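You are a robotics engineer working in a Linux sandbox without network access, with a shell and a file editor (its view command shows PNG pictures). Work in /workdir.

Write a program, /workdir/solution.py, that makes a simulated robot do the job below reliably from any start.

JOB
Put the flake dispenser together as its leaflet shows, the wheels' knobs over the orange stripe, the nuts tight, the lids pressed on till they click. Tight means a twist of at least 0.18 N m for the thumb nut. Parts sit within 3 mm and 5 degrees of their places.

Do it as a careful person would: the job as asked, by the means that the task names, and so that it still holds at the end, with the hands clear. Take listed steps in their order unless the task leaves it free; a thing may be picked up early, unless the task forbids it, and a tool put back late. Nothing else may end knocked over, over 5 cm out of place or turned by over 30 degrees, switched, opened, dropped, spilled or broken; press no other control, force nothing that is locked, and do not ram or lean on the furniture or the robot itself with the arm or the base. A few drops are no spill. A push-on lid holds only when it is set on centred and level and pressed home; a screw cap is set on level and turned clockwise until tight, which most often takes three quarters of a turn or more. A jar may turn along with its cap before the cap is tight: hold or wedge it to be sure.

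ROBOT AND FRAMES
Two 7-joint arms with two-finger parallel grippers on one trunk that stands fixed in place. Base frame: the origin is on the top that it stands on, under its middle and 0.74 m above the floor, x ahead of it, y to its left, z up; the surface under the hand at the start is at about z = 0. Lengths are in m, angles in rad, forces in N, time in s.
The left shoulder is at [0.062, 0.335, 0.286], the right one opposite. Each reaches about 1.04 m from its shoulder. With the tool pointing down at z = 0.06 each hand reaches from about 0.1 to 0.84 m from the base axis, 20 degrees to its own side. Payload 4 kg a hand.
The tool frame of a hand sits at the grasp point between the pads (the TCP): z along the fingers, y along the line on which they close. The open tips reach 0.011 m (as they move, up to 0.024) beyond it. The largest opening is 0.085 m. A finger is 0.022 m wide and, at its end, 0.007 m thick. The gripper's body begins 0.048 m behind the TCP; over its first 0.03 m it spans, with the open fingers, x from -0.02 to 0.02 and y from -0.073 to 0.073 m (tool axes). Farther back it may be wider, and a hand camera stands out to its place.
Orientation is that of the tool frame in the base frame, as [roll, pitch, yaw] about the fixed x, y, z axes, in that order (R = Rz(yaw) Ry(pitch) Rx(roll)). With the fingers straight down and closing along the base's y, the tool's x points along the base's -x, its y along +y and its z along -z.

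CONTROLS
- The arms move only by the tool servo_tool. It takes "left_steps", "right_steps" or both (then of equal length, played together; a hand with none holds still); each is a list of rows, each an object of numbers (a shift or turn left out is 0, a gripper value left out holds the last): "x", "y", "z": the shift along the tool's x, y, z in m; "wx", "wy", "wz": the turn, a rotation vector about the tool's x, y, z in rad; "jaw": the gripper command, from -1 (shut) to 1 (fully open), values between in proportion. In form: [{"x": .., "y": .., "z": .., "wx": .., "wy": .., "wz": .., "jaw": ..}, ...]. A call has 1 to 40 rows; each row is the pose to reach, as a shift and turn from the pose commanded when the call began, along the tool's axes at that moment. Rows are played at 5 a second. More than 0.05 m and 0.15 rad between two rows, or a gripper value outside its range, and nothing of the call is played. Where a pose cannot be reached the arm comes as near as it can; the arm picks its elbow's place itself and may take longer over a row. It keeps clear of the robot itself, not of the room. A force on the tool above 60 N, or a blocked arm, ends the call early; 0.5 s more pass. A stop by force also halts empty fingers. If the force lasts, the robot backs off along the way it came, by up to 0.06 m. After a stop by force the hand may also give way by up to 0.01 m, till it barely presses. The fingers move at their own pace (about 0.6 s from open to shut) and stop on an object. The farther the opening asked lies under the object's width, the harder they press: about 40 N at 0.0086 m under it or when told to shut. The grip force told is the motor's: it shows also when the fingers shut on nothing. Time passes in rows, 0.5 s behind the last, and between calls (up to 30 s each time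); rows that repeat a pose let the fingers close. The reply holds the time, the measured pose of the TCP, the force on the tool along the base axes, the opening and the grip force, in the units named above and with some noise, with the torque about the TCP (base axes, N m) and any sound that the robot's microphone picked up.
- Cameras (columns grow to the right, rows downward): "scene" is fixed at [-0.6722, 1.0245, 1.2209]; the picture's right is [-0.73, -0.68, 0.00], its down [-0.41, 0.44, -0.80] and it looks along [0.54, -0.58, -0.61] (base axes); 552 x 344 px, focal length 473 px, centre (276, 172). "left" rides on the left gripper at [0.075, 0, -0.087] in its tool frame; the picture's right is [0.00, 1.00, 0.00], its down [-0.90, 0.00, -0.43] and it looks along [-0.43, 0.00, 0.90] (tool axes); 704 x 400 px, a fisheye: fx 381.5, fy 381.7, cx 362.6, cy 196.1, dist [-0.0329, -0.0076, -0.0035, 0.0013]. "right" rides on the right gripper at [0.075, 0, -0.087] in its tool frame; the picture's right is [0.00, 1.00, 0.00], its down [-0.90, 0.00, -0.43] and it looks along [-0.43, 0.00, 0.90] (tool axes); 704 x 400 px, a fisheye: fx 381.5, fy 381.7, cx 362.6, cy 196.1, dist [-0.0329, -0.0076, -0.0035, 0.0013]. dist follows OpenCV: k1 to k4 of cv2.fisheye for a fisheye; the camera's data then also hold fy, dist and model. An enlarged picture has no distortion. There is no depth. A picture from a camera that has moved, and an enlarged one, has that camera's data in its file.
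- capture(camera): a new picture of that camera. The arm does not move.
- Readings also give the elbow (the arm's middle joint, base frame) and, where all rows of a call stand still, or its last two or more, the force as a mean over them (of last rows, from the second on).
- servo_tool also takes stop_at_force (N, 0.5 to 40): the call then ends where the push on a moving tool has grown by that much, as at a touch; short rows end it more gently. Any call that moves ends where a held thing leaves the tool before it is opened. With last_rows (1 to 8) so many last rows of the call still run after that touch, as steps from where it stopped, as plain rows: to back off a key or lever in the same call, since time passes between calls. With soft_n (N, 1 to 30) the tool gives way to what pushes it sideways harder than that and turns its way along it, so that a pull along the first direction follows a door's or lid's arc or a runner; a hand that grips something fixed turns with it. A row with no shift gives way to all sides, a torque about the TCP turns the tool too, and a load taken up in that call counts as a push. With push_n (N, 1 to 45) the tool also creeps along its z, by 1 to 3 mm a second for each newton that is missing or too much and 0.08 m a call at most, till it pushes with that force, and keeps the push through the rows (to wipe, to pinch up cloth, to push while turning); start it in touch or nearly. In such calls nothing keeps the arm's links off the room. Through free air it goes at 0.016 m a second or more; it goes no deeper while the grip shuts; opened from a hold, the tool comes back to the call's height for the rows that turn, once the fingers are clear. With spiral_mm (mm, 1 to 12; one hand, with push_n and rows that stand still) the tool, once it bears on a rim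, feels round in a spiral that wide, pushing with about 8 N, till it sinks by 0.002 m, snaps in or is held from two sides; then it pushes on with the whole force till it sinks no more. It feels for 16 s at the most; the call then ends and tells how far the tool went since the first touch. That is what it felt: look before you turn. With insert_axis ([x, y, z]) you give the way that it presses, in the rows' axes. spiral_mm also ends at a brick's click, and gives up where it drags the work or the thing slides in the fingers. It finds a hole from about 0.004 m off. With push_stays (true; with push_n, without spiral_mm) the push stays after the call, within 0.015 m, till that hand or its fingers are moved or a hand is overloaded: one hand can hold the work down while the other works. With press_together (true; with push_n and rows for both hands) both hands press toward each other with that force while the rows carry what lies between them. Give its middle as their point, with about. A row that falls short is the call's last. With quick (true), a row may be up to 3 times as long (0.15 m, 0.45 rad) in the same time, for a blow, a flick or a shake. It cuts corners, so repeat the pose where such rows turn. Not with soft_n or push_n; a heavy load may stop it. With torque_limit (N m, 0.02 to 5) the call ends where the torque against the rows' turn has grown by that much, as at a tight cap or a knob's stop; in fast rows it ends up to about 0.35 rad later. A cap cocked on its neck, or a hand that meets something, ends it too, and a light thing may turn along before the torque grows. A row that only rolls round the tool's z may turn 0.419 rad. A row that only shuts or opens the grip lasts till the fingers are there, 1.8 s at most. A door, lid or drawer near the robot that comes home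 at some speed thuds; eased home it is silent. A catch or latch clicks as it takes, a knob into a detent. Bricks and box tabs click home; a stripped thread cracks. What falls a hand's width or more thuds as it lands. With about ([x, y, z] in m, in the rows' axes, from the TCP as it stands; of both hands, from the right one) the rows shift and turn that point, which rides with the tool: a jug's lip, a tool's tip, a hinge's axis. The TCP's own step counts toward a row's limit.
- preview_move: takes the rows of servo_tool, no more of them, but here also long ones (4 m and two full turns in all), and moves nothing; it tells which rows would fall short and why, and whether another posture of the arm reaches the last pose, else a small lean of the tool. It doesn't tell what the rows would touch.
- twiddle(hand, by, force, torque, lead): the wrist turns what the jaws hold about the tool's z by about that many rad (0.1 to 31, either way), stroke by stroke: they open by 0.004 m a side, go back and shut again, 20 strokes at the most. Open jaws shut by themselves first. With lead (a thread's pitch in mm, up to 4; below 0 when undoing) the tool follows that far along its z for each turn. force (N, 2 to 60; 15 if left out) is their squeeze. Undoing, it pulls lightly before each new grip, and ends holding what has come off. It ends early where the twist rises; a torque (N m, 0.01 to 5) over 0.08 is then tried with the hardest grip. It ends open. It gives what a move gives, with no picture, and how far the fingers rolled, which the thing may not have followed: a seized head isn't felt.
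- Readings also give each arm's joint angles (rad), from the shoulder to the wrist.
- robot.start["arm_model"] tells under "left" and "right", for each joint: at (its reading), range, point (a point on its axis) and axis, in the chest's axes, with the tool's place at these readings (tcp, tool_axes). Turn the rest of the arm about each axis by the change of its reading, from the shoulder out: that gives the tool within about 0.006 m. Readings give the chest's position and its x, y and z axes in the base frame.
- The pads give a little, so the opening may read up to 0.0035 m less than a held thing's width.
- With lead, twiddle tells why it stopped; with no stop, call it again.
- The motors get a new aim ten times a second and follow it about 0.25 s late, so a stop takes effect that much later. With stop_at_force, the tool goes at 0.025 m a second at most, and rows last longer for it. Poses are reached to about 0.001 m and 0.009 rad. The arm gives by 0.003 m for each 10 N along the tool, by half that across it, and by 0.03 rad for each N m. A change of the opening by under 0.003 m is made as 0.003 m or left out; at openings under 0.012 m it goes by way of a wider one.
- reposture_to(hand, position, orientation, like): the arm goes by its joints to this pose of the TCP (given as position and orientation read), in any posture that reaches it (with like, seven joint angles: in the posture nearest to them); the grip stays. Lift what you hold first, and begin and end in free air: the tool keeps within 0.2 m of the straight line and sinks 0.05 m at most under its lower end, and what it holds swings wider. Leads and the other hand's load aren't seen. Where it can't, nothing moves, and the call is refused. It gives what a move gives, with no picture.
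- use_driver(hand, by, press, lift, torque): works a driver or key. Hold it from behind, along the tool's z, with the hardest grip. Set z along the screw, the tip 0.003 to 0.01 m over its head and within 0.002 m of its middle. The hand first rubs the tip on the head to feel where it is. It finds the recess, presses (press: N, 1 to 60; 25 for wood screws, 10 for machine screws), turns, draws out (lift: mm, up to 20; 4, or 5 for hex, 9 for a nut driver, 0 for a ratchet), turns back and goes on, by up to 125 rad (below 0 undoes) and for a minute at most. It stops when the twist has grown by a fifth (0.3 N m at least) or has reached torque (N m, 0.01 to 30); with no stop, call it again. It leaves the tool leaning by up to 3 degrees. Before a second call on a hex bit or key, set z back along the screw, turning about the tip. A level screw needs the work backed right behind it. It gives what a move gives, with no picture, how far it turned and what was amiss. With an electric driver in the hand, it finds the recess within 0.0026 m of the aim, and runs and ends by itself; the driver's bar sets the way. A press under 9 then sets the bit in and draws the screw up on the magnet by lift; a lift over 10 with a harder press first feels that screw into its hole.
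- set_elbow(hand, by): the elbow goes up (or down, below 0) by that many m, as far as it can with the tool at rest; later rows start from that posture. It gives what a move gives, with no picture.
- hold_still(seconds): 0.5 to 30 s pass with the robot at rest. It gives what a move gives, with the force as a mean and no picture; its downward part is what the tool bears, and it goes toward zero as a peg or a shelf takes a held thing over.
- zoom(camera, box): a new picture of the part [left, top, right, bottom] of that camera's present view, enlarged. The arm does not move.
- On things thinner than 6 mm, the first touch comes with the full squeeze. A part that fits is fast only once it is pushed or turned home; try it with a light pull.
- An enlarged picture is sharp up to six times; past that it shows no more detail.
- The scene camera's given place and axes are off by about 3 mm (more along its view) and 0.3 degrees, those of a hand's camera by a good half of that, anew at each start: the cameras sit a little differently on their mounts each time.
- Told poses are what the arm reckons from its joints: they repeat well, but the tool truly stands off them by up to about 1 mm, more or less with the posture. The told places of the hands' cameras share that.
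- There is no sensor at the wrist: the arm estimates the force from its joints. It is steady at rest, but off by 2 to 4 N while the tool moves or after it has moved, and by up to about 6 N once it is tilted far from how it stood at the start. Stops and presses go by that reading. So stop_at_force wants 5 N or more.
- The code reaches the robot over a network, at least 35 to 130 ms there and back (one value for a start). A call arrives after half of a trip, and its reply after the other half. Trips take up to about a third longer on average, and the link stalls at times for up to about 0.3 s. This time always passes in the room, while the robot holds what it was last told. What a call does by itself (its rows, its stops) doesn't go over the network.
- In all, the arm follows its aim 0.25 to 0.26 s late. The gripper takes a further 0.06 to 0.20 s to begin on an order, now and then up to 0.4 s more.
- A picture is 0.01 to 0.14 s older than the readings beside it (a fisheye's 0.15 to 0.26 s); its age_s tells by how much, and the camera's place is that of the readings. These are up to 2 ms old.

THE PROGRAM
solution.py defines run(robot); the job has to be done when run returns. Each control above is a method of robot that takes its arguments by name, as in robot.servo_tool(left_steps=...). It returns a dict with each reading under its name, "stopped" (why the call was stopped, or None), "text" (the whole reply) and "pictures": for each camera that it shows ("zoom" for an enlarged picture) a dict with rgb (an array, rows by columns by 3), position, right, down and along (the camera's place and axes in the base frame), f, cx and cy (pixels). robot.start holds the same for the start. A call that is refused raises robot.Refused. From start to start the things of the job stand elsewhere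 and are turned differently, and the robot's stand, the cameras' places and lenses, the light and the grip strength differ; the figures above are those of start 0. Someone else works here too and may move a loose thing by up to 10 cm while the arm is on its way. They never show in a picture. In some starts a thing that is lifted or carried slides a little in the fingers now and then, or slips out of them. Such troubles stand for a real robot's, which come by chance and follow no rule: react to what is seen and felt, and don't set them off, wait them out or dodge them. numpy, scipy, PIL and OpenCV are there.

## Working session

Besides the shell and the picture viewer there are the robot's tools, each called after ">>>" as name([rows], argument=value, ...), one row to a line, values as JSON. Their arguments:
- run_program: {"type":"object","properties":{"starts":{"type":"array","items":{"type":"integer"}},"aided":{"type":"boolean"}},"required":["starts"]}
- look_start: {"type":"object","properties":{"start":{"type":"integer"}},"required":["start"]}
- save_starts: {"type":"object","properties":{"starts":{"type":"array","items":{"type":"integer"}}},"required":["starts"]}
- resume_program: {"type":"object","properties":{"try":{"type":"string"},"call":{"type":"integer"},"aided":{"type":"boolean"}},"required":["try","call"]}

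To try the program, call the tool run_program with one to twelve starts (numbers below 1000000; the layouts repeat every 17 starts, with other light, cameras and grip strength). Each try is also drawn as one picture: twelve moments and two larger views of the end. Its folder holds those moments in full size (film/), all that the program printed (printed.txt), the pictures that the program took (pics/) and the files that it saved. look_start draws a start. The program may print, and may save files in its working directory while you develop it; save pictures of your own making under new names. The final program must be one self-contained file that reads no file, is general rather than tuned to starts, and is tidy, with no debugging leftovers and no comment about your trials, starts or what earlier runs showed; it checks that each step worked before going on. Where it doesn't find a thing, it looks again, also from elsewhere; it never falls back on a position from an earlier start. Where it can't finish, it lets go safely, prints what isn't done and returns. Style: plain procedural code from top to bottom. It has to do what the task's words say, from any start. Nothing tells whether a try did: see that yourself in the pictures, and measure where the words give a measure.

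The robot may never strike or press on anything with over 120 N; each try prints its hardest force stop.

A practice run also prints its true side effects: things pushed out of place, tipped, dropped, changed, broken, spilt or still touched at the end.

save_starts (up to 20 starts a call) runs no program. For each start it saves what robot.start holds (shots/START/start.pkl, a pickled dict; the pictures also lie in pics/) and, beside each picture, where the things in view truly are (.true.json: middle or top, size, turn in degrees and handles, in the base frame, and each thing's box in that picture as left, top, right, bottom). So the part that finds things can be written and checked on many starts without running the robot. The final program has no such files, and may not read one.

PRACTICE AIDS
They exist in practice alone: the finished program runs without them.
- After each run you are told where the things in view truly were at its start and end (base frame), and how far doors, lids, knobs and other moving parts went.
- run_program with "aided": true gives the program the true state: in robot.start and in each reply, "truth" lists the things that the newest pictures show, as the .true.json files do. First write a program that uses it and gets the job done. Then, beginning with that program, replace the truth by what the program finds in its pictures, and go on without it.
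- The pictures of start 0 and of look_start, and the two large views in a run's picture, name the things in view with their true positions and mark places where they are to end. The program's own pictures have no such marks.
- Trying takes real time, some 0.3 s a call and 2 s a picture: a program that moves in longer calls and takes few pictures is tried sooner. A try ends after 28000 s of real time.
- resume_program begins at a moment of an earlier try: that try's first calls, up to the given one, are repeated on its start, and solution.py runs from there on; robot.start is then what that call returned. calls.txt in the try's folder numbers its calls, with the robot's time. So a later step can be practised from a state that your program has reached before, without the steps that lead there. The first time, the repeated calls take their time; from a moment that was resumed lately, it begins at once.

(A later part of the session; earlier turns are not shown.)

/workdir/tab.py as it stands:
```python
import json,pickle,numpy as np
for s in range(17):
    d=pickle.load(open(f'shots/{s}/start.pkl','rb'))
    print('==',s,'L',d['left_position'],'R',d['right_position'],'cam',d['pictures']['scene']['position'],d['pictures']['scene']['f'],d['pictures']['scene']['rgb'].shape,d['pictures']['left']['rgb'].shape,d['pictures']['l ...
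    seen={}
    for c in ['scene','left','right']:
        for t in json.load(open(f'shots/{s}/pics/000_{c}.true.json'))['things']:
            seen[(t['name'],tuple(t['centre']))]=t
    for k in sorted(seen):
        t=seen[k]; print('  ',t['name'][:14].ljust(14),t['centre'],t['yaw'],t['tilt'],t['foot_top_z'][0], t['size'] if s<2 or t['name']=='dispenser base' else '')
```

View /workdir/v/scenes0.png

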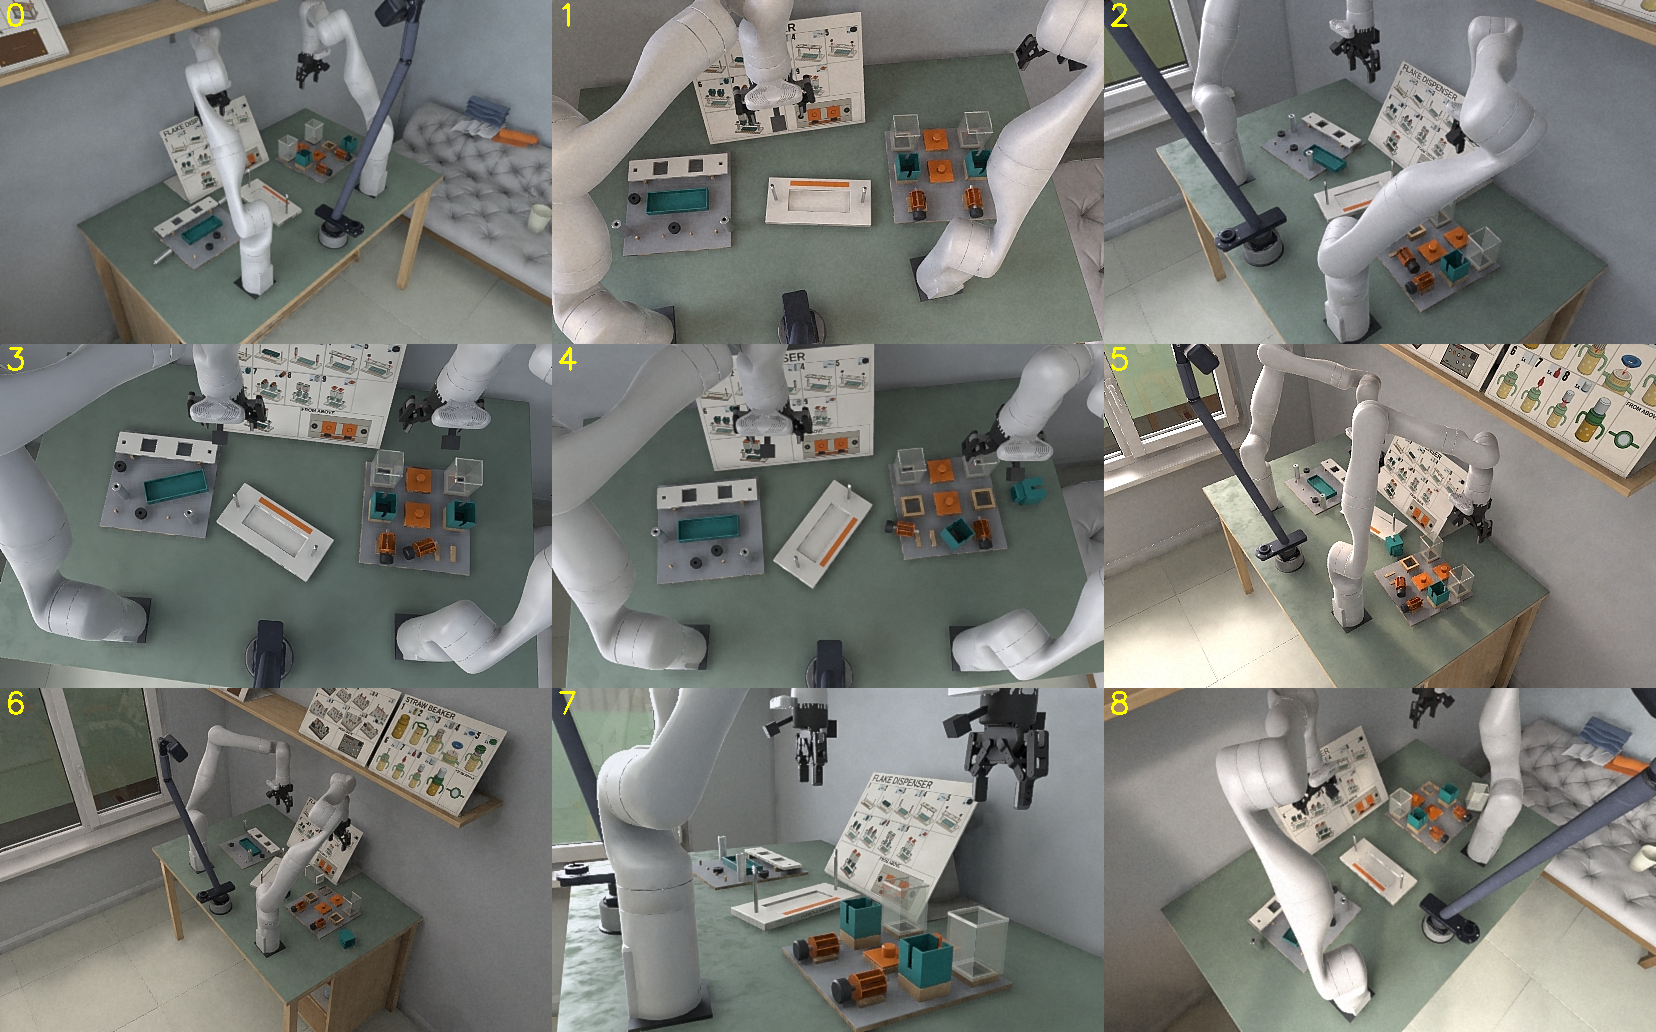

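View /workdir/v/scenes1.png

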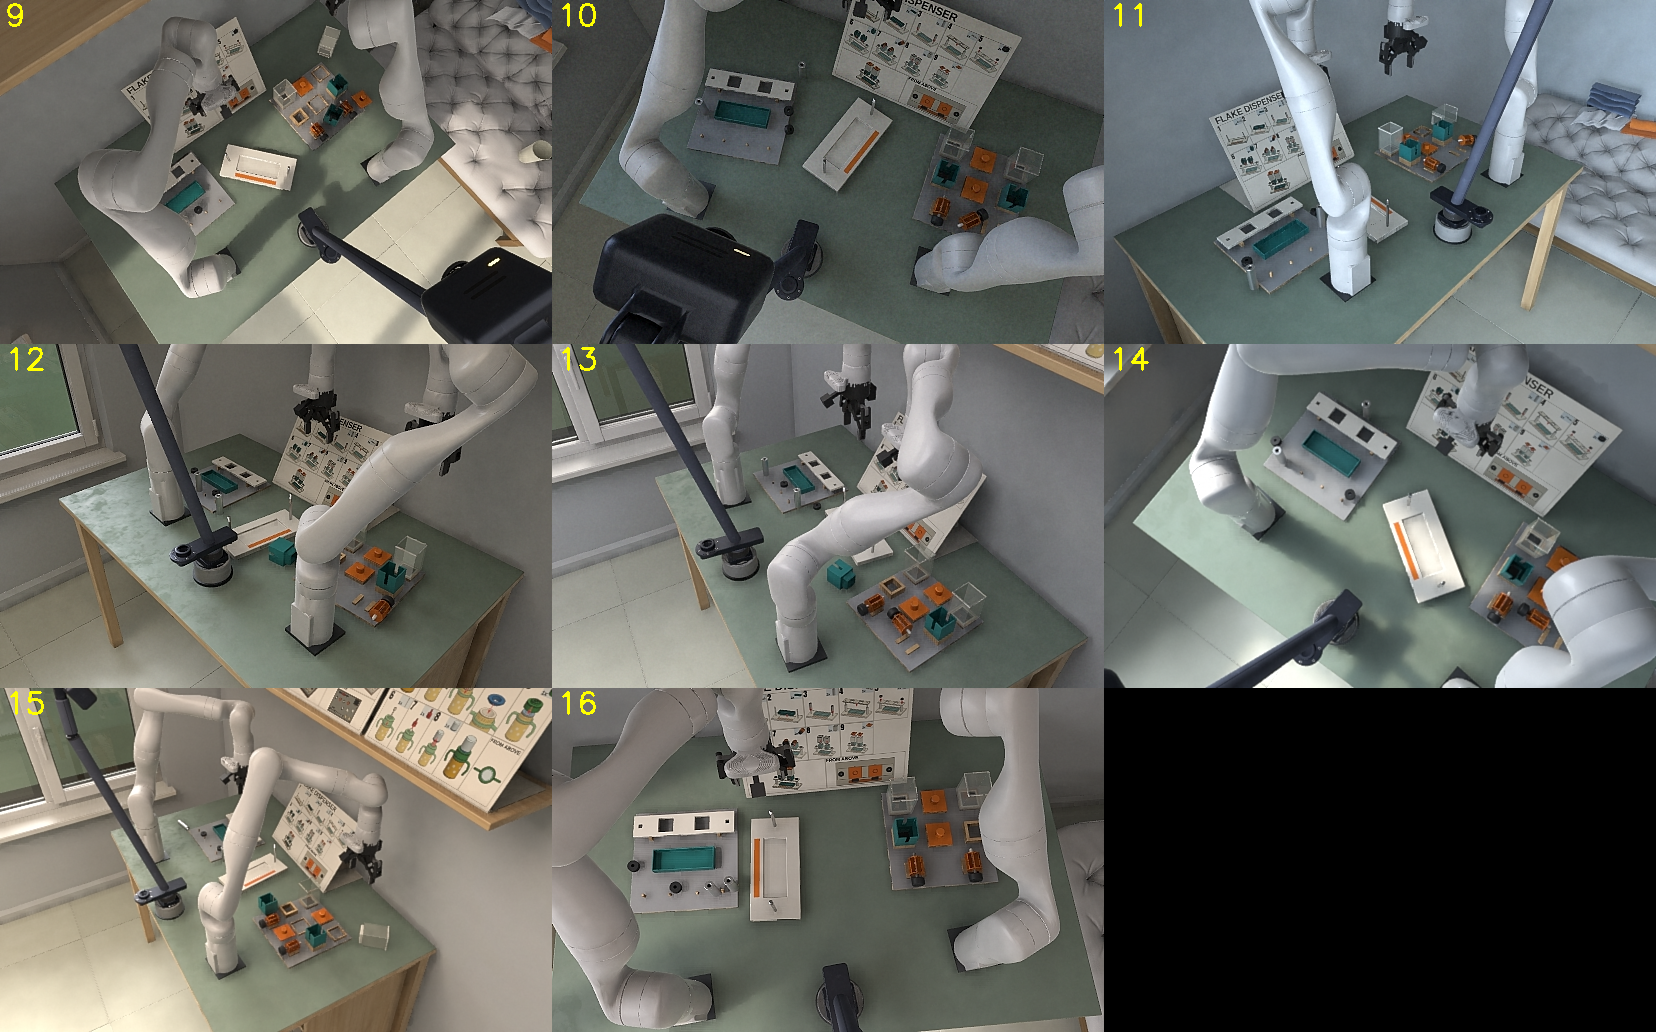

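```bash
cd /workdir; mkdir -p dev; cat > dev/lib0.py <<'E'
import numpy as np, cv2, pickle, os, time
from scipy.spatial.transform import Rotation as Rot
S={}
def rv(v): return Rot.from_rotvec(v).as_matrix()
def Rz(a): return rv([0,0,a])
def Rx(a): return rv([a,0,0])
def Ry(a): return rv([0,a,0])
DOWN=np.diag([-1.,1,-1])
def note(r):
    S['r']=r
    return r
def pose(h):
    r=S['r']
    return np.array(r[h+'_position']),Rot.from_euler('xyz',r[h+'_orientation']).as_matrix()
def move(h,p,R,jaw=None,step=0.04,hold=0,**kw):
    p0,R0=pose(h)
    d=R0.T@(np.array(p)-p0); w=Rot.from_matrix(R0.T@R).as_rotvec()
    n=int(max(1,np.ceil(np.linalg.norm(d)/step),np.ceil(np.linalg.norm(w)/0.13)))
    rows=[]
    for i in list(range(1,n+1))+[n]*hold:
        row=dict(zip(['x','y','z','wx','wy','wz'],map(float,np.r_[d,w]*i/n)))
        if jaw is not None: row['jaw']=jaw
        rows.append(row)
    r=note(S['robot'].servo_tool(**{h+'_steps':rows},**kw))
    p1,R1=pose(h)
    print(h,'move',np.round(p,4),'err',np.round((p1-p)*1000,1),np.round(Rot.from_matrix(R1@R.T).as_rotvec(),3),r['stopped'],r[h+'_joint angles'],r[h+'_force'],r['t'])
    return r
def save(name,r):
    pickle.dump(r,open(name+'.pkl','wb'))
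E
cat dev/lib0.py > solution.py; cat >> solution.py <<'E'
def run(robot):
    S['robot']=robot; note(robot.start)
    print(os.getcwd(), [a for a in dir(robot) if a[0]!='_'])
    print(robot.start.get('truth'))
    t=time.time()
    r=move('left',[0.42,0.3,0.3],DOWN)
    print(r['text'],r.keys(),r['pictures'].keys(),time.time()-t)
    r=move('right',[0.42,-0.35,0.3],DOWN)
    t=time.time()
    r=robot.capture(camera='left'); save('l0',r)
    print(r['text'],r.keys(),r['pictures'].keys(),time.time()-t)
    t=time.time()
    r=robot.zoom(camera='left',box=[200,0,500,170]); save('l1',r)
    print(r['text'],r.keys(),{k:{a:(b if a!='rgb' else b.shape) for a,b in v.items()} for k,v in r['pictures'].items()},time.time()-t)
    r=robot.zoom(camera='left',box=[300,0,400,100]); save('l2',r)
    print(r['text'],r.keys(),{k:{a:(b if a!='rgb' else b.shape) for a,b in v.items()} for k,v in r['pictures'].items()},time.time()-t)
    r=robot.zoom(camera='left',box=[0,0,704,400]); save('l3',r)
    print(r['text'],r.keys(),{k:{a:(b if a!='rgb' else b.shape) for a,b in v.items()} for k,v in r['pictures'].items()},time.time()-t)
    for b in [[260,60,430,220],[290,75,360,130],[350,80,420,135],[275,115,345,170],[335,120,405,175],[270,150,400,210],[170,140,330,240],[230,170,350,280],[330,180,460,280],[120,140,260,200]]:
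        r=robot.zoom(camera='scene',box=b)
        print({k:{a:(b if a!='rgb' else b.shape) for a,b in v.items()} for k,v in r['pictures'].items()},time.time()-t)
E
```

```text
(no output)
```

>>> run_program(starts=[7], aided=true)

```text
start 7: the program ran to its end; ended at 5 s after 16 calls; force stops 0; side effects: none; picture: runs/003_start7/film.png
truly, at the start (base frame, m): dispenser base middle [0.336, -0.024, 0.052], turned 23.0 degrees; crumb catcher middle [0.273, 0.316, 0.013], turned -77.0 degrees; bridge plate middle [0.361, 0.337, 0.021], turned -77.0 degrees; pillar middle [0.237, 0.428, 0.038], turned -116.0 degrees; chute middle [0.382, -0.245, 0.04], turned -84.0 degrees; paddle wheel middle [0.297, -0.274, 0.02], turned -84.0 degrees; hopper middle [0.471, -0.236, 0.053], turned -84.0 degrees; pillar middle [0.252, 0.195, 0.038], turned 12.0 degrees; chute middle [0.401, -0.424, 0.04], turned -84.0 degrees; paddle wheel middle [0.312, -0.414, 0.02], turned -84.0 degrees; hopper middle [0.49, -0.414, 0.053], turned -84.0 degrees; thumb nut middle [0.205, 0.282, 0.011], turned 29.0 degrees; hopper lid middle [0.391, -0.335, 0.02], turned -84.0 degrees; thumb nut middle [0.31, 0.207, 0.011], turned -137.0 degrees; hopper lid middle [0.481, -0.325, 0.02], turned -84.0 degrees; dispenser leaflet middle [0.6, 0.031, 0.127], turned -84.0 degrees
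truly, at the end (base frame, m): dispenser base middle [0.336, -0.024, 0.052], turned 23.0 degrees; crumb catcher middle [0.273, 0.316, 0.013], turned -77.0 degrees; bridge plate middle [0.361, 0.337, 0.021], turned -77.0 degrees; pillar middle [0.237, 0.428, 0.038], turned -116.0 degrees; chute middle [0.382, -0.245, 0.04], turned -84.0 degrees; paddle wheel middle [0.297, -0.274, 0.02], turned -84.0 degrees; hopper middle [0.471, -0.236, 0.053], turned -84.0 degrees; pillar middle [0.252, 0.195, 0.038], turned 12.0 degrees; chute middle [0.401, -0.424, 0.04], turned -84.0 degrees; paddle wheel middle [0.312, -0.414, 0.02], turned -84.0 degrees; hopper middle [0.49, -0.414, 0.053], turned -84.0 degrees; thumb nut middle [0.205, 0.282, 0.011], turned 29.0 degrees; hopper lid middle [0.391, -0.335, 0.02], turned -84.0 degrees; thumb nut middle [0.31, 0.207, 0.011], turned -137.0 degrees; hopper lid middle [0.481, -0.325, 0.02], turned -84.0 degrees; hopper board middle [0.391, -0.335, 0.009], turned -84.0 degrees
  ]), 'down': array([-0.0829, -0.2342, -0.9686]), 'along': array([ 0.3232,  0.9131, -0.2484]), 'f': 2955.7, 'cx': -30.5, 'cy': 606.7, 'age_s': 0.093, 'rgb': (344, 552, 3)}} 2.2395782470703125
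{'zoom': {'position': array([ 0.07  , -0.9478,  0.3421]), 'right': array([ 0.9427, -0.3337,  0.    ]), 'down': array([-0.0829, -0.2342, -0.9686]), 'along': array([ 0.3232,  0.9131, -0.2484]), 'f': 2955.7, 'cx': -405.7, 'cy': 575.4, 'age_s': 0.096, 'rgb': (344, 552, 3)}} 2.4415903091430664
{'zoom': {'position': array([ 0.07  , -0.9478,  0.3421]), 'right': array([ 0.9427, -0.3337,  0.    ]), 'down': array([-0.0829, -0.2342, -0.9686]), 'along': array([ 0.3232,  0.9131, -0.2484]), 'f': 2955.7, 'cx': 63.3, 'cy': 356.5, 'age_s': 0.099, 'rgb': (344, 552, 3)}} 2.653223991394043
{'zoom': {'position': array([ 0.07  , -0.9478,  0.3421]), 'right': array([ 0.9427, -0.3337,  0.    ]), 'down': array([-0.0829, -0.2342, -0.9686]), 'along': array([ 0.3232,  0.9131, -0.2484]), 'f': 2955.7, 'cx': -311.9, 'cy': 325.2, 'age_s': 0.102, 'rgb': (344, 552, 3)}} 2.831063747406006
{'zoom': {'position': array([ 0.07  , -0.9478,  0.3421]), 'right': array([ 0.9427, -0.3337,  0.    ]), 'down': array([-0.0829, -0.2342, -0.9686]), 'along': array([ 0.3232,  0.9131, -0.2484]), 'f': 2006.6, 'cx': 25.5, 'cy': 138.0, 'age_s': 0.105, 'rgb': (344, 552, 3)}} 3.0467405319213867
{'zoom': {'position': array([ 0.07  , -0.9478,  0.3421]), 'right': array([ 0.9427, -0.3337,  0.    ]), 'down': array([-0.0829, -0.2342, -0.9686]), 'along': array([ 0.3232,  0.9131, -0.2484]), 'f': 1625.6, 'cx': 365.4, 'cy': 110.1, 'age_s': 0.108, 'rgb': (344, 552, 3)}} 3.2542316913604736
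{'zoom': {'position': array([ 0.07  , -0.9478,  0.3421]), 'right': array([ 0.9427, -0.3337,  0.    ]), 'down': array([-0.0829, -0.2342, -0.9686]), 'along': array([ 0.3232,  0.9131, -0.2484]), 'f': 1477.8, 'cx': 232.2, 'cy': 6.3, 'age_s': 0.102, 'rgb': (344, 552, 3)}} 3.487525701522827
{'zoom': {'position': array([ 0.07  , -0.9478,  0.3421]), 'right': array([ 0.9427, -0.3337,  0.    ]), 'down': array([-0.0829, -0.2342, -0.9686]), 'along': array([ 0.3232,  0.9131, -0.2484]), 'f': 1625.6, 'cx': -133.4, 'cy': -27.5, 'age_s': 0.115, 'rgb': (344, 552, 3)}} 3.7216410636901855
{'zoom': {'position': array([ 0.07  , -0.9478,  0.3421]), 'right': array([ 0.9427, -0.3337,  0.    ]), 'down': array([-0.0829, -0.2342, -0.9686]), 'along': array([ 0.3232,  0.9131, -0.2484]), 'f': 1863.3, 'cx': 615.1, 'cy': 179.9, 'age_s': 0.118, 'rgb': (344, 552, 3)}} 3.9363138675689697
```

```bash
cd /workdir; ls runs/003_start7 runs/003_start7/*/; cut -c1-700 runs/003_start7/printed.txt | head -60; cat runs/003_start7/calls.txt | head -5
```

```text
runs/003_start7:
calls.txt
film
film.png
l0.pkl
l1.pkl
l2.pkl
l3.pkl
pics
printed.txt
solution.py

runs/003_start7/film/:
00_0s.png
01_0s.png
02_0s.png
03_0s.png
04_0s.png
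05_0s.png
06_5s.png
07_5s.png
08_5s.png
09_5s.png
10_5s.png
11_5s.png

runs/003_start7/pics/:
000_left.json
000_left.png
000_right.json
000_right.png
000_scene.json
000_scene.png
003_left.json
003_left.png
004_zoom.json
004_zoom.png
005_zoom.json
005_zoom.png
006_zoom.json
006_zoom.png
007_zoom.json
007_zoom.png
008_zoom.json
008_zoom.png
009_zoom.json
009_zoom.png
010_zoom.json
010_zoom.png
011_zoom.json
011_zoom.png
012_zoom.json
012_zoom.png
013_zoom.json
013_zoom.png
014_zoom.json
014_zoom.png
015_zoom.json
015_zoom.png
016_zoom.json
016_zoom.png
/workdir/runs/003_start7 ['Refused', 'start']
[{'name': 'dispenser base', 'centre': [0.336, -0.024, 0.052], 'size': [0.26, 0.12, 0.114], 'yaw': 23.0, 'tilt': 0, 'foot_top_z': [-0.005, 0.109]}, {'name': 'crumb catcher', 'centre': [0.273, 0.316, 0.013], 'size': [0.15, 0.055, 0.02], 'yaw': -77.0, 'tilt': 0, 'foot_top_z': [0.003, 0.023]}, {'name': 'bridge plate', 'centre': [0.361, 0.337, 0.021], 'size': [0.25, 0.056, 0.008], 'yaw': -77.0, 'tilt': 0, 'foot_top_z': [0.017, 0.025]}, {'name': 'pillar', 'centre': [0.237, 0.428, 0.038], 'size': [0.022, 0.022, 0.07], 'yaw': -116.0, 'tilt': 0, 'foot_top_z': [0.003, 0.073]}, {'name': 'chute', 'centre': [0.382, -0.245, 0.04], 'size': [0.052, 0.052, 0.07], 'yaw': -84.0, 'tilt': 0, 'foot_top_z': [0.005
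left move [0.42 0.3  0.3 ] err [-0.2  0.9  0.3] [-0.002  0.    -0.001] None [0.12, 0.143, 0.052, 1.726, -0.009, 1.274, 3.075] [-0.3, 1.6, 0.7] 2.4
t: 2.4
left_position: [0.4198, 0.3009, 0.3003]
left_orientation: [-3.14, 0.0, 3.141]
left_force: [-0.3, 1.6, 0.7]
left_torque: [-0.31, 0.05, -0.04]
left_grip_width: 0.0853
left_grasp_force: 0.1
left_joint angles: [0.12, 0.143, 0.052, 1.726, -0.009, 1.274, 3.075]
left_elbow: [0.1208, 0.328, 0.702]
right_position: [0.538, -0.3808, 0.2632]
right_orientation: [3.142, 0.0, -3.142]
right_force: [-0.2, -0.1, -0.2]
right_torque: [0.05, 0.01, -0.05]
right_grip_width: 0.0853
right_grasp_force: 0.1
right_joint angles: [0.543, 0.628, 1.143, 1.456, -0.571, 1.421, -2.531]
right_elbow: [0.2799, -0.2081, 0.6229]
left joints allow a turn about the tool's z of: [0.0, -6.283]
chest position: [0.0001, 0.0001, 0.2857]
chest axes: [[1.0, 0.0, 0.0], [0.0, 1.0, 0.0], [0.0, 0.0, 1.0]] dict_keys(['stopped', 'text', 't', 'left_position', 'left_orientation', 'left_force', 'left_torque', 'left_grip_width', 'left_grasp_force', 'left_joint angles', 'left_elbow', 'right_position', 'right_orientation', 'right_force', 'right_torque', 'right_grip_width', 'right_grasp_force', 'right_joint angles', 'right_elbow', "left joints allow a turn about the tool's z of", 'chest position', 'chest axes', 'truth', 'pictures']) dict_keys([]) 1.155543565750122
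right move [ 0.42 -0.35  0.3 ] err [-0.6  0.1  0.3] [ 0.002 -0.005 -0.001] None [1.0, 0.302, 1.379, 1.759, -0.309, 1.33, -2.697] [0.1, 0.2, -1.0] 3.8
taken dict_keys(['stopped', 'text', 'taken', 'truth', 'pictures']) dict_keys(['left']) 0.7890975475311279
1.96 times; it has an f, cx and cy of its own dict_keys(['stopped', 'text', '1.96 times; it has an f, cx and cy of its own', 'truth', 'pictures']) {'zoom': {'position': array([0.3449, 0.3007, 0.3881]), 'right': array([ 7.0e-04,  1.0e+00, -1.4e-03]), 'down': array([ 0.9025, -0.    ,  0.4307]), 'along': array([ 0.4307, -0.0016, -0.9025]), 'f': 749.3, 'cx': 385.8, 'cy': 610.1, 'age_s': 0.236, 'rgb': (704, 704, 3)}} 0.6013717651367188
5.77 times; it has an f, cx and cy of its own dict_keys(['stopped', 'text', '5.77 times; it has an f, cx and cy of its own', 'truth', 'pictures']) {'zoom': {'position': array([0.3448, 0.3007, 0.3881]), 'right': array([ 7.0e-04,  1.0e+00, -1.5e-03]), 'down': array([ 0.9025, -0.    ,  0.4308]), 'along': array([ 0.4308, -0.0016, -0.9025]), 'f': 2200.7, 'cx': 434.4, 'cy': 1271.2, 'age_s': 0.259, 'rgb': (704, 704, 3)}} 1.1939008235931396
0.43 times; it has an f, cx and cy of its own dict_keys(['stopped', 'text', '0.43 times; it has an f, cx and cy of its own', 'truth', 'pictures']) {'zoom': {'position': array([0.3448, 0.3007, 0.3881]), 'right': array([ 7.0e-04,  1.0e+00, -1.5e-03]), 'down': array([ 0.9024, -0.    ,  0.4309]), 'along': array([ 0.4309, -0.0016, -0.9024]), 'f': 164.1, 'cx': 351.9, 'cy': 351.9, 'age_s': 0.258, 'rgb': (704, 704, 3)}} 1.775949239730835
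{'zoom': {'position': array([ 0.07  , -0.9478,  0.3421]), 'right': array([ 0.9427, -0.3337,  0.    ]), 'down': array([-0.0829, -0.2342, -0.9686]), 'along': array([ 0.3232,  0.9131, -0.2484]), 'f': 1016.0, 'cx': 127.7, 'cy': 240.8, 'age_s': 0.09, 'rgb': (344, 552, 3)}} 2.017557144165039
{'zoom': {'position': array([ 0.07  , -0.9478,  0.3421]), 'right': array([ 0.9427, -0.3337,  0.    ]), 'down': array([-0.0829, -0.2342, -0.9686]), 'along': array([ 0.3232,  0.9131, -0.2484]), 'f': 2955.7, 'cx': -30.5, 'cy': 606.7, 'age_s': 0.093, 'rgb': (344, 552, 3)}} 2.2395782470703125
{'zoom': {'position': array([ 0.07  , -0.9478,  0.3421]), 'right': array([ 0.9427, -0.3337,  0.    ]), 'down': array([-0.0829, -0.2342, -0.9686]), 'along': array([ 0.3232,  0.9131, -0.2484]), 'f': 2955.7, 'cx': -405.7, 'cy': 575.4, 'age_s': 0.096, 'rgb': (344, 552, 3)}} 2.4415903091430664
{'zoom': {'position': array([ 0.07  , -0.9478,  0.3421]), 'right': array([ 0.9427, -0.3337,  0.    ]), 'down': array([-0.0829, -0.2342, -0.9686]), 'along': array([ 0.3232,  0.9131, -0.2484]), 'f': 2955.7, 'cx': 63.3, 'cy': 356.5, 'age_s': 0.099, 'rgb': (344, 552, 3)}} 2.653223991394043
{'zoom': {'position': array([ 0.07  , -0.9478,  0.3421]), 'right': array([ 0.9427, -0.3337,  0.    ]), 'down': array([-0.0829, -0.2342, -0.9686]), 'along': array([ 0.3232,  0.9131, -0.2484]), 'f': 2955.7, 'cx': -311.9, 'cy': 325.2, 'age_s': 0.102, 'rgb': (344, 552, 3)}} 2.831063747406006
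{'zoom': {'position': array([ 0.07  , -0.9478,  0.3421]), 'right': array([ 0.9427, -0.3337,  0.    ]), 'down': array([-0.0829, -0.2342, -0.9686]), 'along': array([ 0.3232,  0.9131, -0.2484]), 'f': 2006.6, 'cx': 25.5, 'cy': 138.0, 'age_s': 0.105, 'rgb': (344, 552, 3)}} 3.0467405319213867
{'zoom': {'position': array([ 0.07  , -0.9478,  0.3421]), 'right': array([ 0.9427, -0.3337,  0.    ]), 'down': array([-0.0829, -0.2342, -0.9686]), 'along': array([ 0.3232,  0.9131, -0.2484]), 'f': 1625.6, 'cx': 365.4, 'cy': 110.1, 'age_s': 0.108, 'rgb': (344, 552, 3)}} 3.2542316913604736
{'zoom': {'position': array([ 0.07  , -0.9478,  0.3421]), 'right': array([ 0.9427, -0.3337,  0.    ]), 'down': array([-0.0829, -0.2342, -0.9686]), 'along': array([ 0.3232,  0.9131, -0.2484]), 'f': 1477.8, 'cx': 232.2, 'cy': 6.3, 'age_s': 0.102, 'rgb': (344, 552, 3)}} 3.487525701522827
{'zoom': {'position': array([ 0.07  , -0.9478,  0.3421]), 'right': array([ 0.9427, -0.3337,  0.    ]), 'down': array([-0.0829, -0.2342, -0.9686]), 'along': array([ 0.3232,  0.9131, -0.2484]), 'f': 1625.6, 'cx': -133.4, 'cy': -27.5, 'age_s': 0.115, 'rgb': (344, 552, 3)}} 3.7216410636901855
{'zoom': {'position': array([ 0.07  , -0.9478,  0.3421]), 'right': array([ 0.9427, -0.3337,  0.    ]), 'down': array([-0.0829, -0.2342, -0.9686]), 'along': array([ 0.3232,  0.9131, -0.2484]), 'f': 1863.3, 'cx': 615.1, 'cy': 179.9, 'age_s': 0.118, 'rgb': (344, 552, 3)}} 3.9363138675689697
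1 2.4 s servo_tool
2 3.8 s servo_tool
3 3.9 s capture
4 4.0 s zoom
5 4.0 s zoom
```

```bash
cd /workdir; cat > dev/mont.py <<'E'
import sys,cv2,numpy as np
out=sys.argv[1]; cols=int(sys.argv[2]); w=int(sys.argv[3]); fs=sys.argv[4:]
ims=[cv2.imread(f) for f in fs]
ims=[cv2.resize(i,(w,int(i.shape[0]*w/i.shape[1])),interpolation=cv2.INTER_AREA) for i in ims]
h=max(i.shape[0] for i in ims)
ims=[np.pad(i,((0,h-i.shape[0]),(0,0),(0,0))) for i in ims]
for i,f in zip(ims,fs): cv2.putText(i,f.split('/')[-1][:-4],(3,14),0,0.5,(0,255,255),1)
while len(ims)%cols: ims.append(ims[0]*0)
cv2.imwrite(out,np.vstack([np.hstack(ims[r:r+cols]) for r in range(0,len(ims),cols)]))
E
python3 dev/mont.py v/a.png 3 552 runs/003_start7/pics/0{07,08,09,10,11,12,13,14,15}_zoom.png; python3 dev/mont.py v/b.png 2 704 runs/003_start7/pics/00{4,5}_zoom.png
```

```text
(no output)
```

View /workdir/v/a.png

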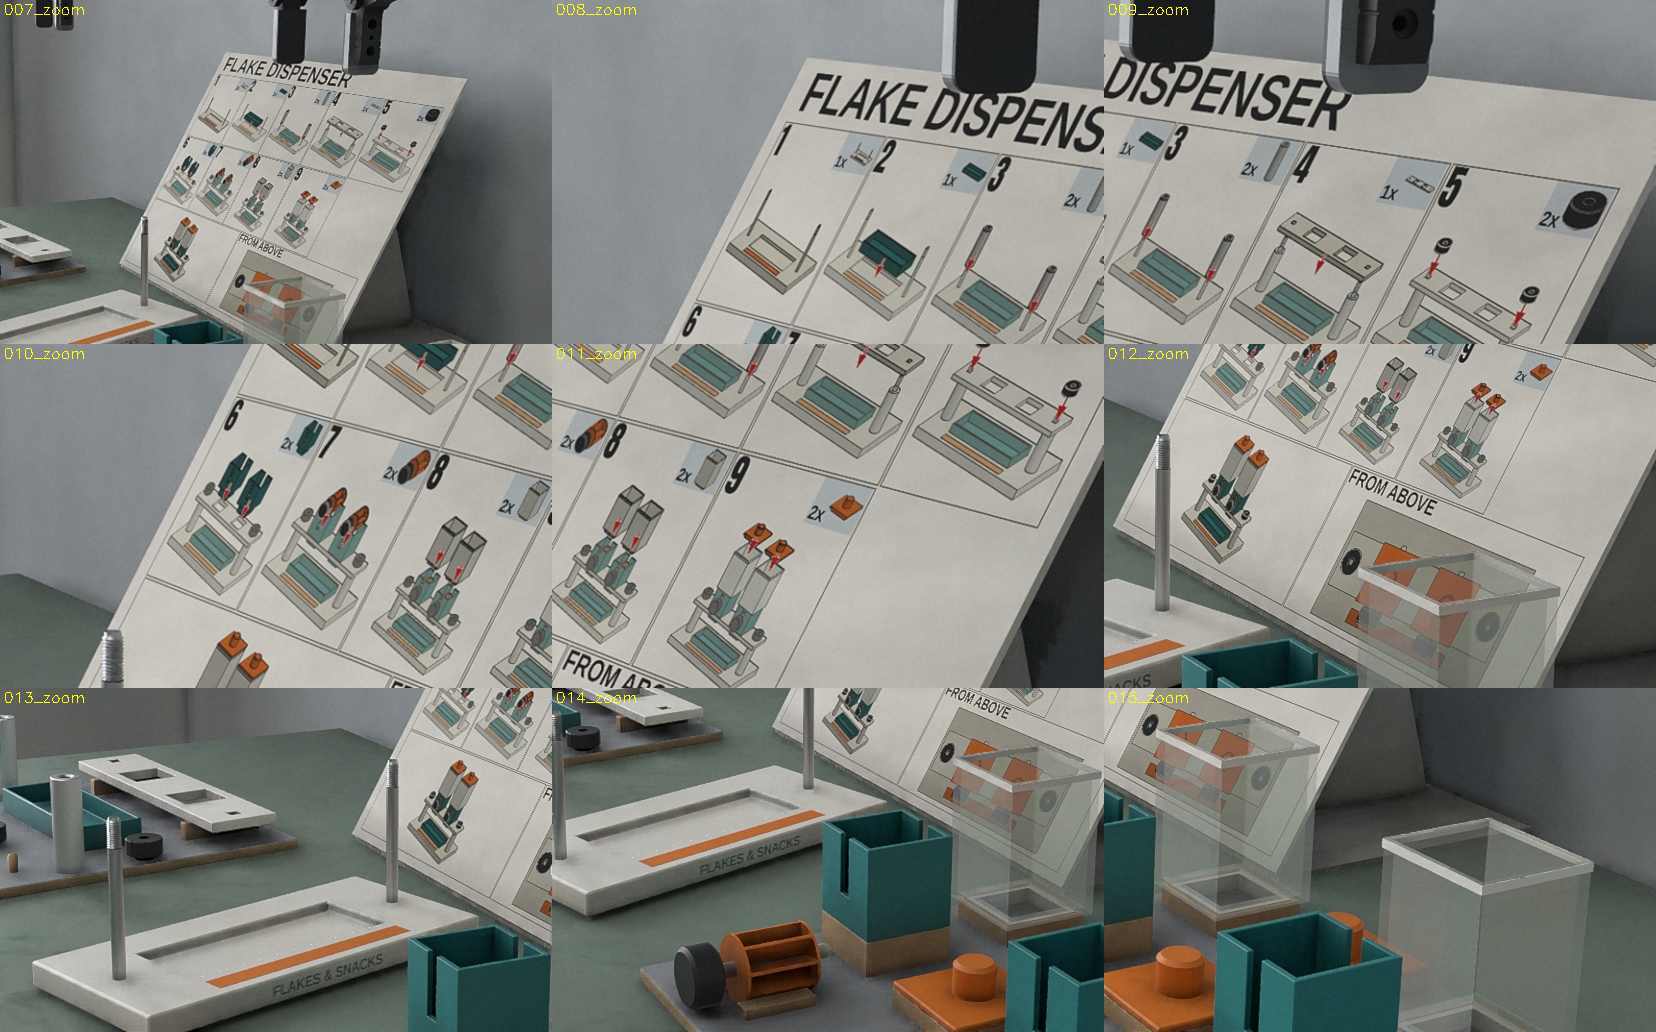

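View /workdir/v/b.png

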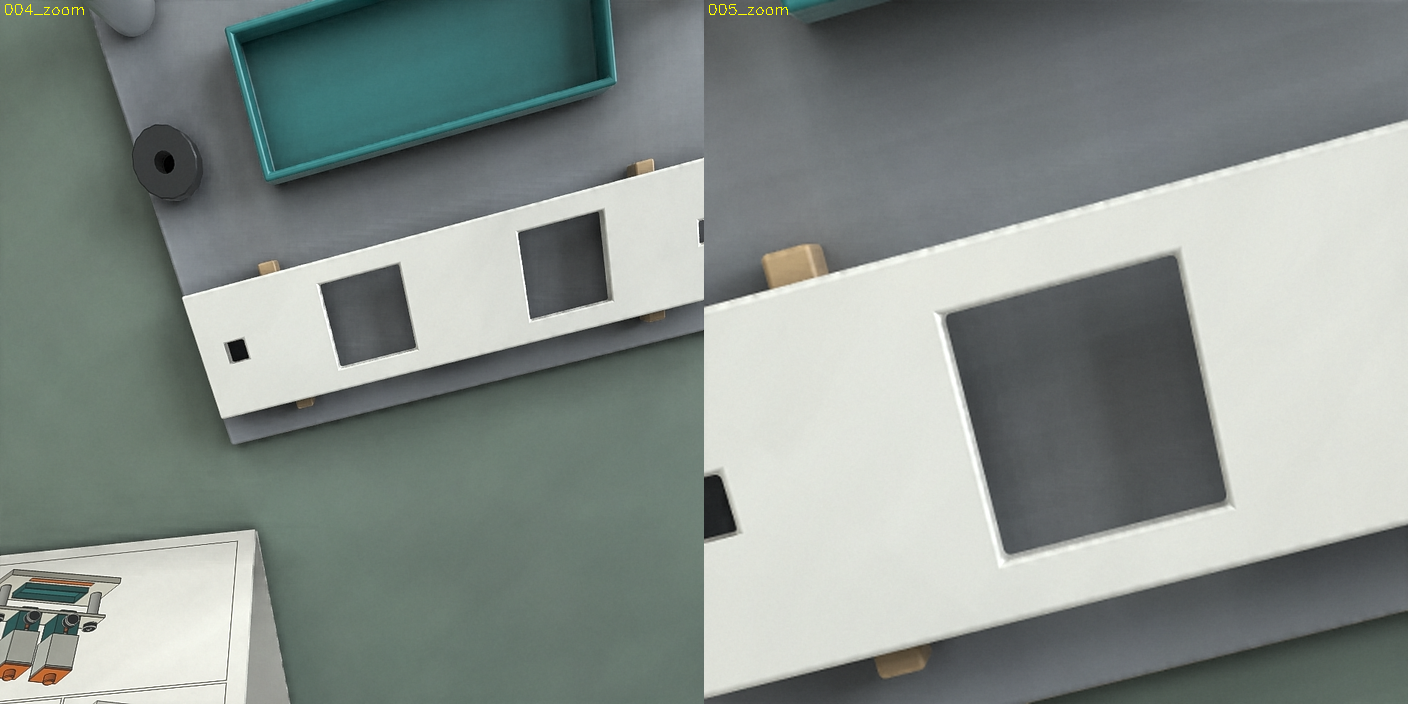

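>>> save_starts(starts=[17,34,23,27,44,1000,500010])

```text
shots/17: start.pkl, pics/000_scene.true.json, pics/000_right.true.json, pics/000_left.true.json
shots/34: start.pkl, pics/000_scene.true.json, pics/000_right.true.json, pics/000_left.true.json
shots/23: start.pkl, pics/000_scene.true.json, pics/000_right.true.json, pics/000_left.true.json
shots/27: start.pkl, pics/000_scene.true.json, pics/000_right.true.json, pics/000_left.true.json
shots/44: start.pkl, pics/000_scene.true.json, pics/000_right.true.json, pics/000_left.true.json
shots/1000: start.pkl, pics/000_scene.true.json, pics/000_right.true.json, pics/000_left.true.json
shots/500010: start.pkl, pics/000_scene.true.json, pics/000_right.true.json, pics/000_left.true.json
```

```bash
cd /workdir; sed -e 's/for s in range(17)/for s in [17,34,27,44]/' tab.py > /tmp/tab2.py; python3 /tmp/tab2.py | cut -c1-150
```

```text
== 17 L [0.5409, 0.0517, 0.3084] R [0.4881, -0.3288, 0.2624] cam [-0.5044 -0.8036  0.8908] 472.6 (344, 552, 3) (400, 704, 3) 381.5 fisheye chest [0.00
   bridge plate   [0.453, 0.298, 0.024] -93.0 0 0.02 
   chute          [0.273, -0.468, 0.041] 180.0 0 0.006 
   chute          [0.35, -0.25, 0.043] -89.0 0 0.008 
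   crumb catcher  [0.363, 0.303, 0.016] -93.0 0 0.006 
   dispenser base [0.305, 0.023, 0.055] -4.0 0 -0.002 [0.26, 0.12, 0.114]
   dispenser leaf [0.603, 0.017, 0.131] -93.0 0 -0.002 
   hopper         [0.44, -0.248, 0.056] -89.0 0 0.009 
   hopper         [0.443, -0.428, 0.056] -89.0 0 0.009 
   hopper lid     [0.351, -0.34, 0.023] -89.0 0 0.009 
   hopper lid     [0.441, -0.338, 0.023] -89.0 0 0.009 
   paddle wheel   [0.263, -0.271, 0.024] -89.0 0 0.006 
   paddle wheel   [0.265, -0.411, 0.024] -89.0 0 0.006 
   pillar         [0.367, 0.476, 0.008] 6.0 90 -0.006 
   pillar         [0.438, 0.127, 0.008] -177.0 90 -0.006 
   thumb nut      [0.28, 0.34, 0.014] -93.0 0 0.006 
   thumb nut      [0.302, 0.286, 0.014] -98.0 0 0.006 
== 34 L [0.5393, 0.0675, 0.2827] R [0.4574, -0.2928, 0.3054] cam [-0.4517 -0.9931  1.3897] 472.6 (344, 552, 3) (400, 704, 3) 381.5 fisheye chest [0.0,
   bridge plate   [0.453, 0.298, 0.019] -93.0 0 0.015 
   chute          [0.273, -0.468, 0.036] 180.0 0 0.001 
   chute          [0.349, -0.25, 0.038] -89.0 0 0.003 
   crumb catcher  [0.363, 0.303, 0.011] -93.0 0 0.001 
   dispenser base [0.305, 0.023, 0.05] -4.0 0 -0.007 [0.26, 0.12, 0.114]
   dispenser leaf [0.603, 0.016, 0.125] -94.0 0 -0.007 
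   hopper         [0.439, -0.248, 0.051] -89.0 0 0.004 
   hopper         [0.443, -0.428, 0.051] -89.0 0 0.004 
   hopper lid     [0.351, -0.34, 0.018] -89.0 0 0.004 
   hopper lid     [0.441, -0.338, 0.018] -89.0 0 0.004 
   paddle wheel   [0.263, -0.271, 0.018] -89.0 0 0.001 
   paddle wheel   [0.265, -0.411, 0.018] -89.0 0 0.001 
   pillar         [0.367, 0.476, 0.003] 6.0 90 -0.012 
   pillar         [0.438, 0.127, 0.003] -177.0 90 -0.012 
   thumb nut      [0.28, 0.34, 0.009] -93.0 0 0.001 
   thumb nut      [0.303, 0.286, 0.009] -98.0 0 0.001 
== 27 L [0.3762, -0.0009, 0.2391] R [0.3669, -0.5643, 0.2635] cam [-0.0072  0.4122  0.967 ] 296.0 (344, 552, 3) (400, 704, 3) 381.5 fisheye chest [-0.
   bridge plate   [0.358, 0.195, 0.021] -84.0 0 0.017 
   chute          [0.234, -0.572, 0.04] -94.0 0 0.005 
   chute          [0.247, -0.392, 0.04] -94.0 0 0.005 
   crumb catcher  [0.268, 0.186, 0.013] -84.0 0 0.003 
   dispenser base [0.273, -0.123, 0.052] -20.0 0 -0.005 [0.26, 0.12, 0.114]
   hopper         [0.324, -0.578, 0.053] -94.0 0 0.006 
   hopper         [0.337, -0.399, 0.053] -94.0 0 0.006 
   hopper board   [0.241, -0.482, 0.009] -94.0 0 -0.005 
   hopper lid     [0.241, -0.482, 0.02] -94.0 0 0.006 
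   hopper lid     [0.33, -0.489, 0.02] -94.0 0 0.006 
   paddle wheel   [0.156, -0.489, 0.021] 41.0 0 0.003 
   paddle wheel   [0.159, -0.406, 0.021] -94.0 0 0.003 
   pillar         [0.247, 0.291, 0.038] -17.0 0 0.003 
   pillar         [0.439, 0.063, 0.03] -87.0 0 -0.005 
   thumb nut      [0.263, 0.048, 0.008] -141.0 51 -0.012 
   thumb nut      [0.316, 0.065, 0.011] 94.0 0 0.003 
== 44 L [0.3759, -0.0037, 0.2495] R [0.202, -0.6389, 0.3383] cam [0.2137 0.9156 0.3731] 467.4 (344, 552, 3) (400, 704, 3) 381.5 fisheye chest [-0.0001
   bridge plate   [0.417, 0.289, 0.023] -84.0 0 0.019 
   chute          [0.294, -0.477, 0.042] -94.0 0 0.007 
   chute          [0.307, -0.298, 0.042] -94.0 0 0.007 
   crumb catcher  [0.328, 0.28, 0.015] -84.0 0 0.005 
   dispenser base [0.332, -0.028, 0.054] -20.0 0 -0.003 [0.26, 0.12, 0.114]
   dispenser leaf [0.589, -0.144, 0.129] -100.0 0 -0.003 
   hopper         [0.383, -0.484, 0.055] -94.0 0 0.008 
   hopper         [0.397, -0.304, 0.055] -94.0 0 0.008 
   hopper lid     [0.3, -0.388, 0.022] -94.0 0 0.008 
   hopper lid     [0.39, -0.394, 0.022] -94.0 0 0.008 
   paddle wheel   [0.216, -0.394, 0.022] 41.0 0 0.005 
   paddle wheel   [0.219, -0.311, 0.022] -94.0 0 0.005 
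   pillar         [0.307, 0.386, 0.04] -17.0 0 0.005 
   pillar         [0.499, 0.157, 0.032] -87.0 0 -0.003 
   thumb nut      [0.322, 0.143, 0.01] -141.0 51 -0.011 
   thumb nut      [0.375, 0.159, 0.013] 94.0 0 0.005 
```

```bash
cd /workdir; cat >> dev/lib0.py <<'E'
CAMP=np.array([0.075,0,-0.087]); CAMA=np.array([-0.4305,0,0.9026])
def cam_uv(h,P):
    p,R=pose(h); c=S['robot'].start['pictures'][h]
    q=R.T@(np.array(P)-p)-CAMP
    v=np.array([q[1],q@[-0.9026,0,-0.4305],q@CAMA])
    r=np.hypot(v[0],v[1]); th=np.arctan2(r,v[2]); k=c['dist']
    td=th*(1+k[0]*th**2+k[1]*th**4+k[2]*th**6+k[3]*th**8)
    return c['cx']+c['f']*td*v[0]/max(r,1e-9),c['cy']+c['fy']*td*v[1]/max(r,1e-9),np.linalg.norm(v)
def snap(h,P,rad):
    u,v,d=cam_uv(h,P); s=381*rad/d
    b=[int(max(0,u-s)),int(max(0,v-s)),int(min(704,u+s)),int(min(400,v+s))]
    return S['robot'].zoom(camera=h,box=b)['pictures']['zoom']
def look(h,P,dist,yaw,tilt,rad):
    R=Rz(np.radians(yaw))@DOWN@Ry(np.radians(tilt))
    p=np.array(P)-R@(CAMP+CAMA*dist)
    move(h,p,R,hold=1)
    return snap(h,P,rad)
E
cat dev/lib0.py > solution.py; cat >> solution.py <<'E'
def run(robot):
    S['robot']=robot; note(robot.start)
    move('left',[0.35,0.3,0.3],DOWN)
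    move('right',[0.35,-0.35,0.3],DOWN)
    for P in [[0.353,-0.499,0.019],[0.307,-0.364,0.019],[0.391,-0.29,0.018],[0.485,-0.375,0.051],[0.501,-0.083,0.023]]:
        for yaw,tilt in [(0,25),(0,-15),(-80,-15),(50,-15)]:
            if P[0]>0.5 and yaw==-80: yaw=-30
            look('right',P,0.3,yaw,tilt,0.065)
    move('right',[0.35,-0.35,0.3],DOWN)
    for P in [[0.296,0.217,0.036],[0.276,0.387,0.009]]:
        for yaw,tilt in [(0,25),(0,-15),(-60,-15)]:
            look('left',P,0.25,yaw,tilt,0.045)
    for P in [[0.352,0.315,0.011],[0.442,0.316,0.019],[0.334,0.055,0.03]]:
        for yaw,tilt in [(0,25),(0,-15),(-70,-15)]:
            look('left',P,0.33,yaw,tilt,0.14 if P[0]!=0.352 else 0.09)
    move('left',[0.35,0.3,0.3],DOWN)
    for h in ['left','right']:
      for sg in [1,-1]:
        r=robot.preview_move(**{h+'_steps':[{'wz':sg*0.3*i} for i in range(1,21)]}); print(r['text'])
    for k in range(5):
        r=move('left',[0.35,0.3,0.3],Rz(-1.5*(k+1))@DOWN); print([ (k,v) for k,v in r.items() if 'allow' in k])
    for k in range(8):
        r=move('left',[0.35,0.3,0.3],Rz(-1.5*(4-k))@DOWN); print([ (k,v) for k,v in r.items() if 'allow' in k])
    print(r['text'])
    print('\n'*3000)
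E
```

```text
(no output)
```

>>> run_program(starts=[6])

```text
start 6: the program ran to its end; ended at 137 s after 91 calls; force stops 0; side effects: none; picture: runs/005_start6/film.png
truly, at the start (base frame, m): dispenser base middle [0.334, 0.055, 0.05], turned 26.0 degrees; crumb catcher middle [0.352, 0.315, 0.011], turned -89.0 degrees; bridge plate middle [0.442, 0.316, 0.019], turned -89.0 degrees; pillar middle [0.424, 0.486, 0.028], turned -65.0 degrees; chute middle [0.293, -0.095, 0.019], turned 16.0 degrees; paddle wheel middle [0.3, -0.224, 0.019], turned -87.0 degrees; hopper middle [0.501, -0.083, 0.023], turned -1.0 degrees; pillar middle [0.296, 0.217, 0.036], turned -51.0 degrees; chute middle [0.353, -0.499, 0.019], turned -100.0 degrees; paddle wheel middle [0.307, -0.364, 0.019], turned -87.0 degrees; hopper middle [0.485, -0.375, 0.051], turned -87.0 degrees; thumb nut middle [0.276, 0.387, 0.009], turned -73.0 degrees; hopper lid middle [0.391, -0.29, 0.018], turned -87.0 degrees; thumb nut middle [0.364, 0.208, 0.009], turned -65.0 degrees; hopper lid middle [0.48, -0.285, 0.018], turned -87.0 degrees; dispenser leaflet middle [0.643, 0.029, 0.126], turned -88.0 degrees
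truly, at the end (base frame, m): dispenser base middle [0.334, 0.055, 0.05], turned 26.0 degrees; crumb catcher middle [0.352, 0.315, 0.011], turned -89.0 degrees; bridge plate middle [0.442, 0.316, 0.019], turned -89.0 degrees; pillar middle [0.424, 0.486, 0.028], turned -65.0 degrees; chute middle [0.293, -0.095, 0.019], turned 16.0 degrees; paddle wheel middle [0.3, -0.224, 0.019], turned -87.0 degrees; hopper middle [0.501, -0.083, 0.023], turned -1.0 degrees; pillar middle [0.296, 0.217, 0.036], turned -51.0 degrees; chute middle [0.353, -0.499, 0.019], turned -100.0 degrees; paddle wheel middle [0.307, -0.364, 0.019], turned -87.0 degrees; hopper middle [0.485, -0.375, 0.051], turned -87.0 degrees; thumb nut middle [0.276, 0.387, 0.009], turned -73.0 degrees; hopper lid middle [0.391, -0.29, 0.018], turned -87.0 degrees; thumb nut middle [0.364, 0.208, 0.009], turned -65.0 degrees; hopper lid middle [0.48, -0.285, 0.018], turned -87.0 degrees; pillar board middle [0.357, 0.315, 0.004], turned -89.0 degrees
```

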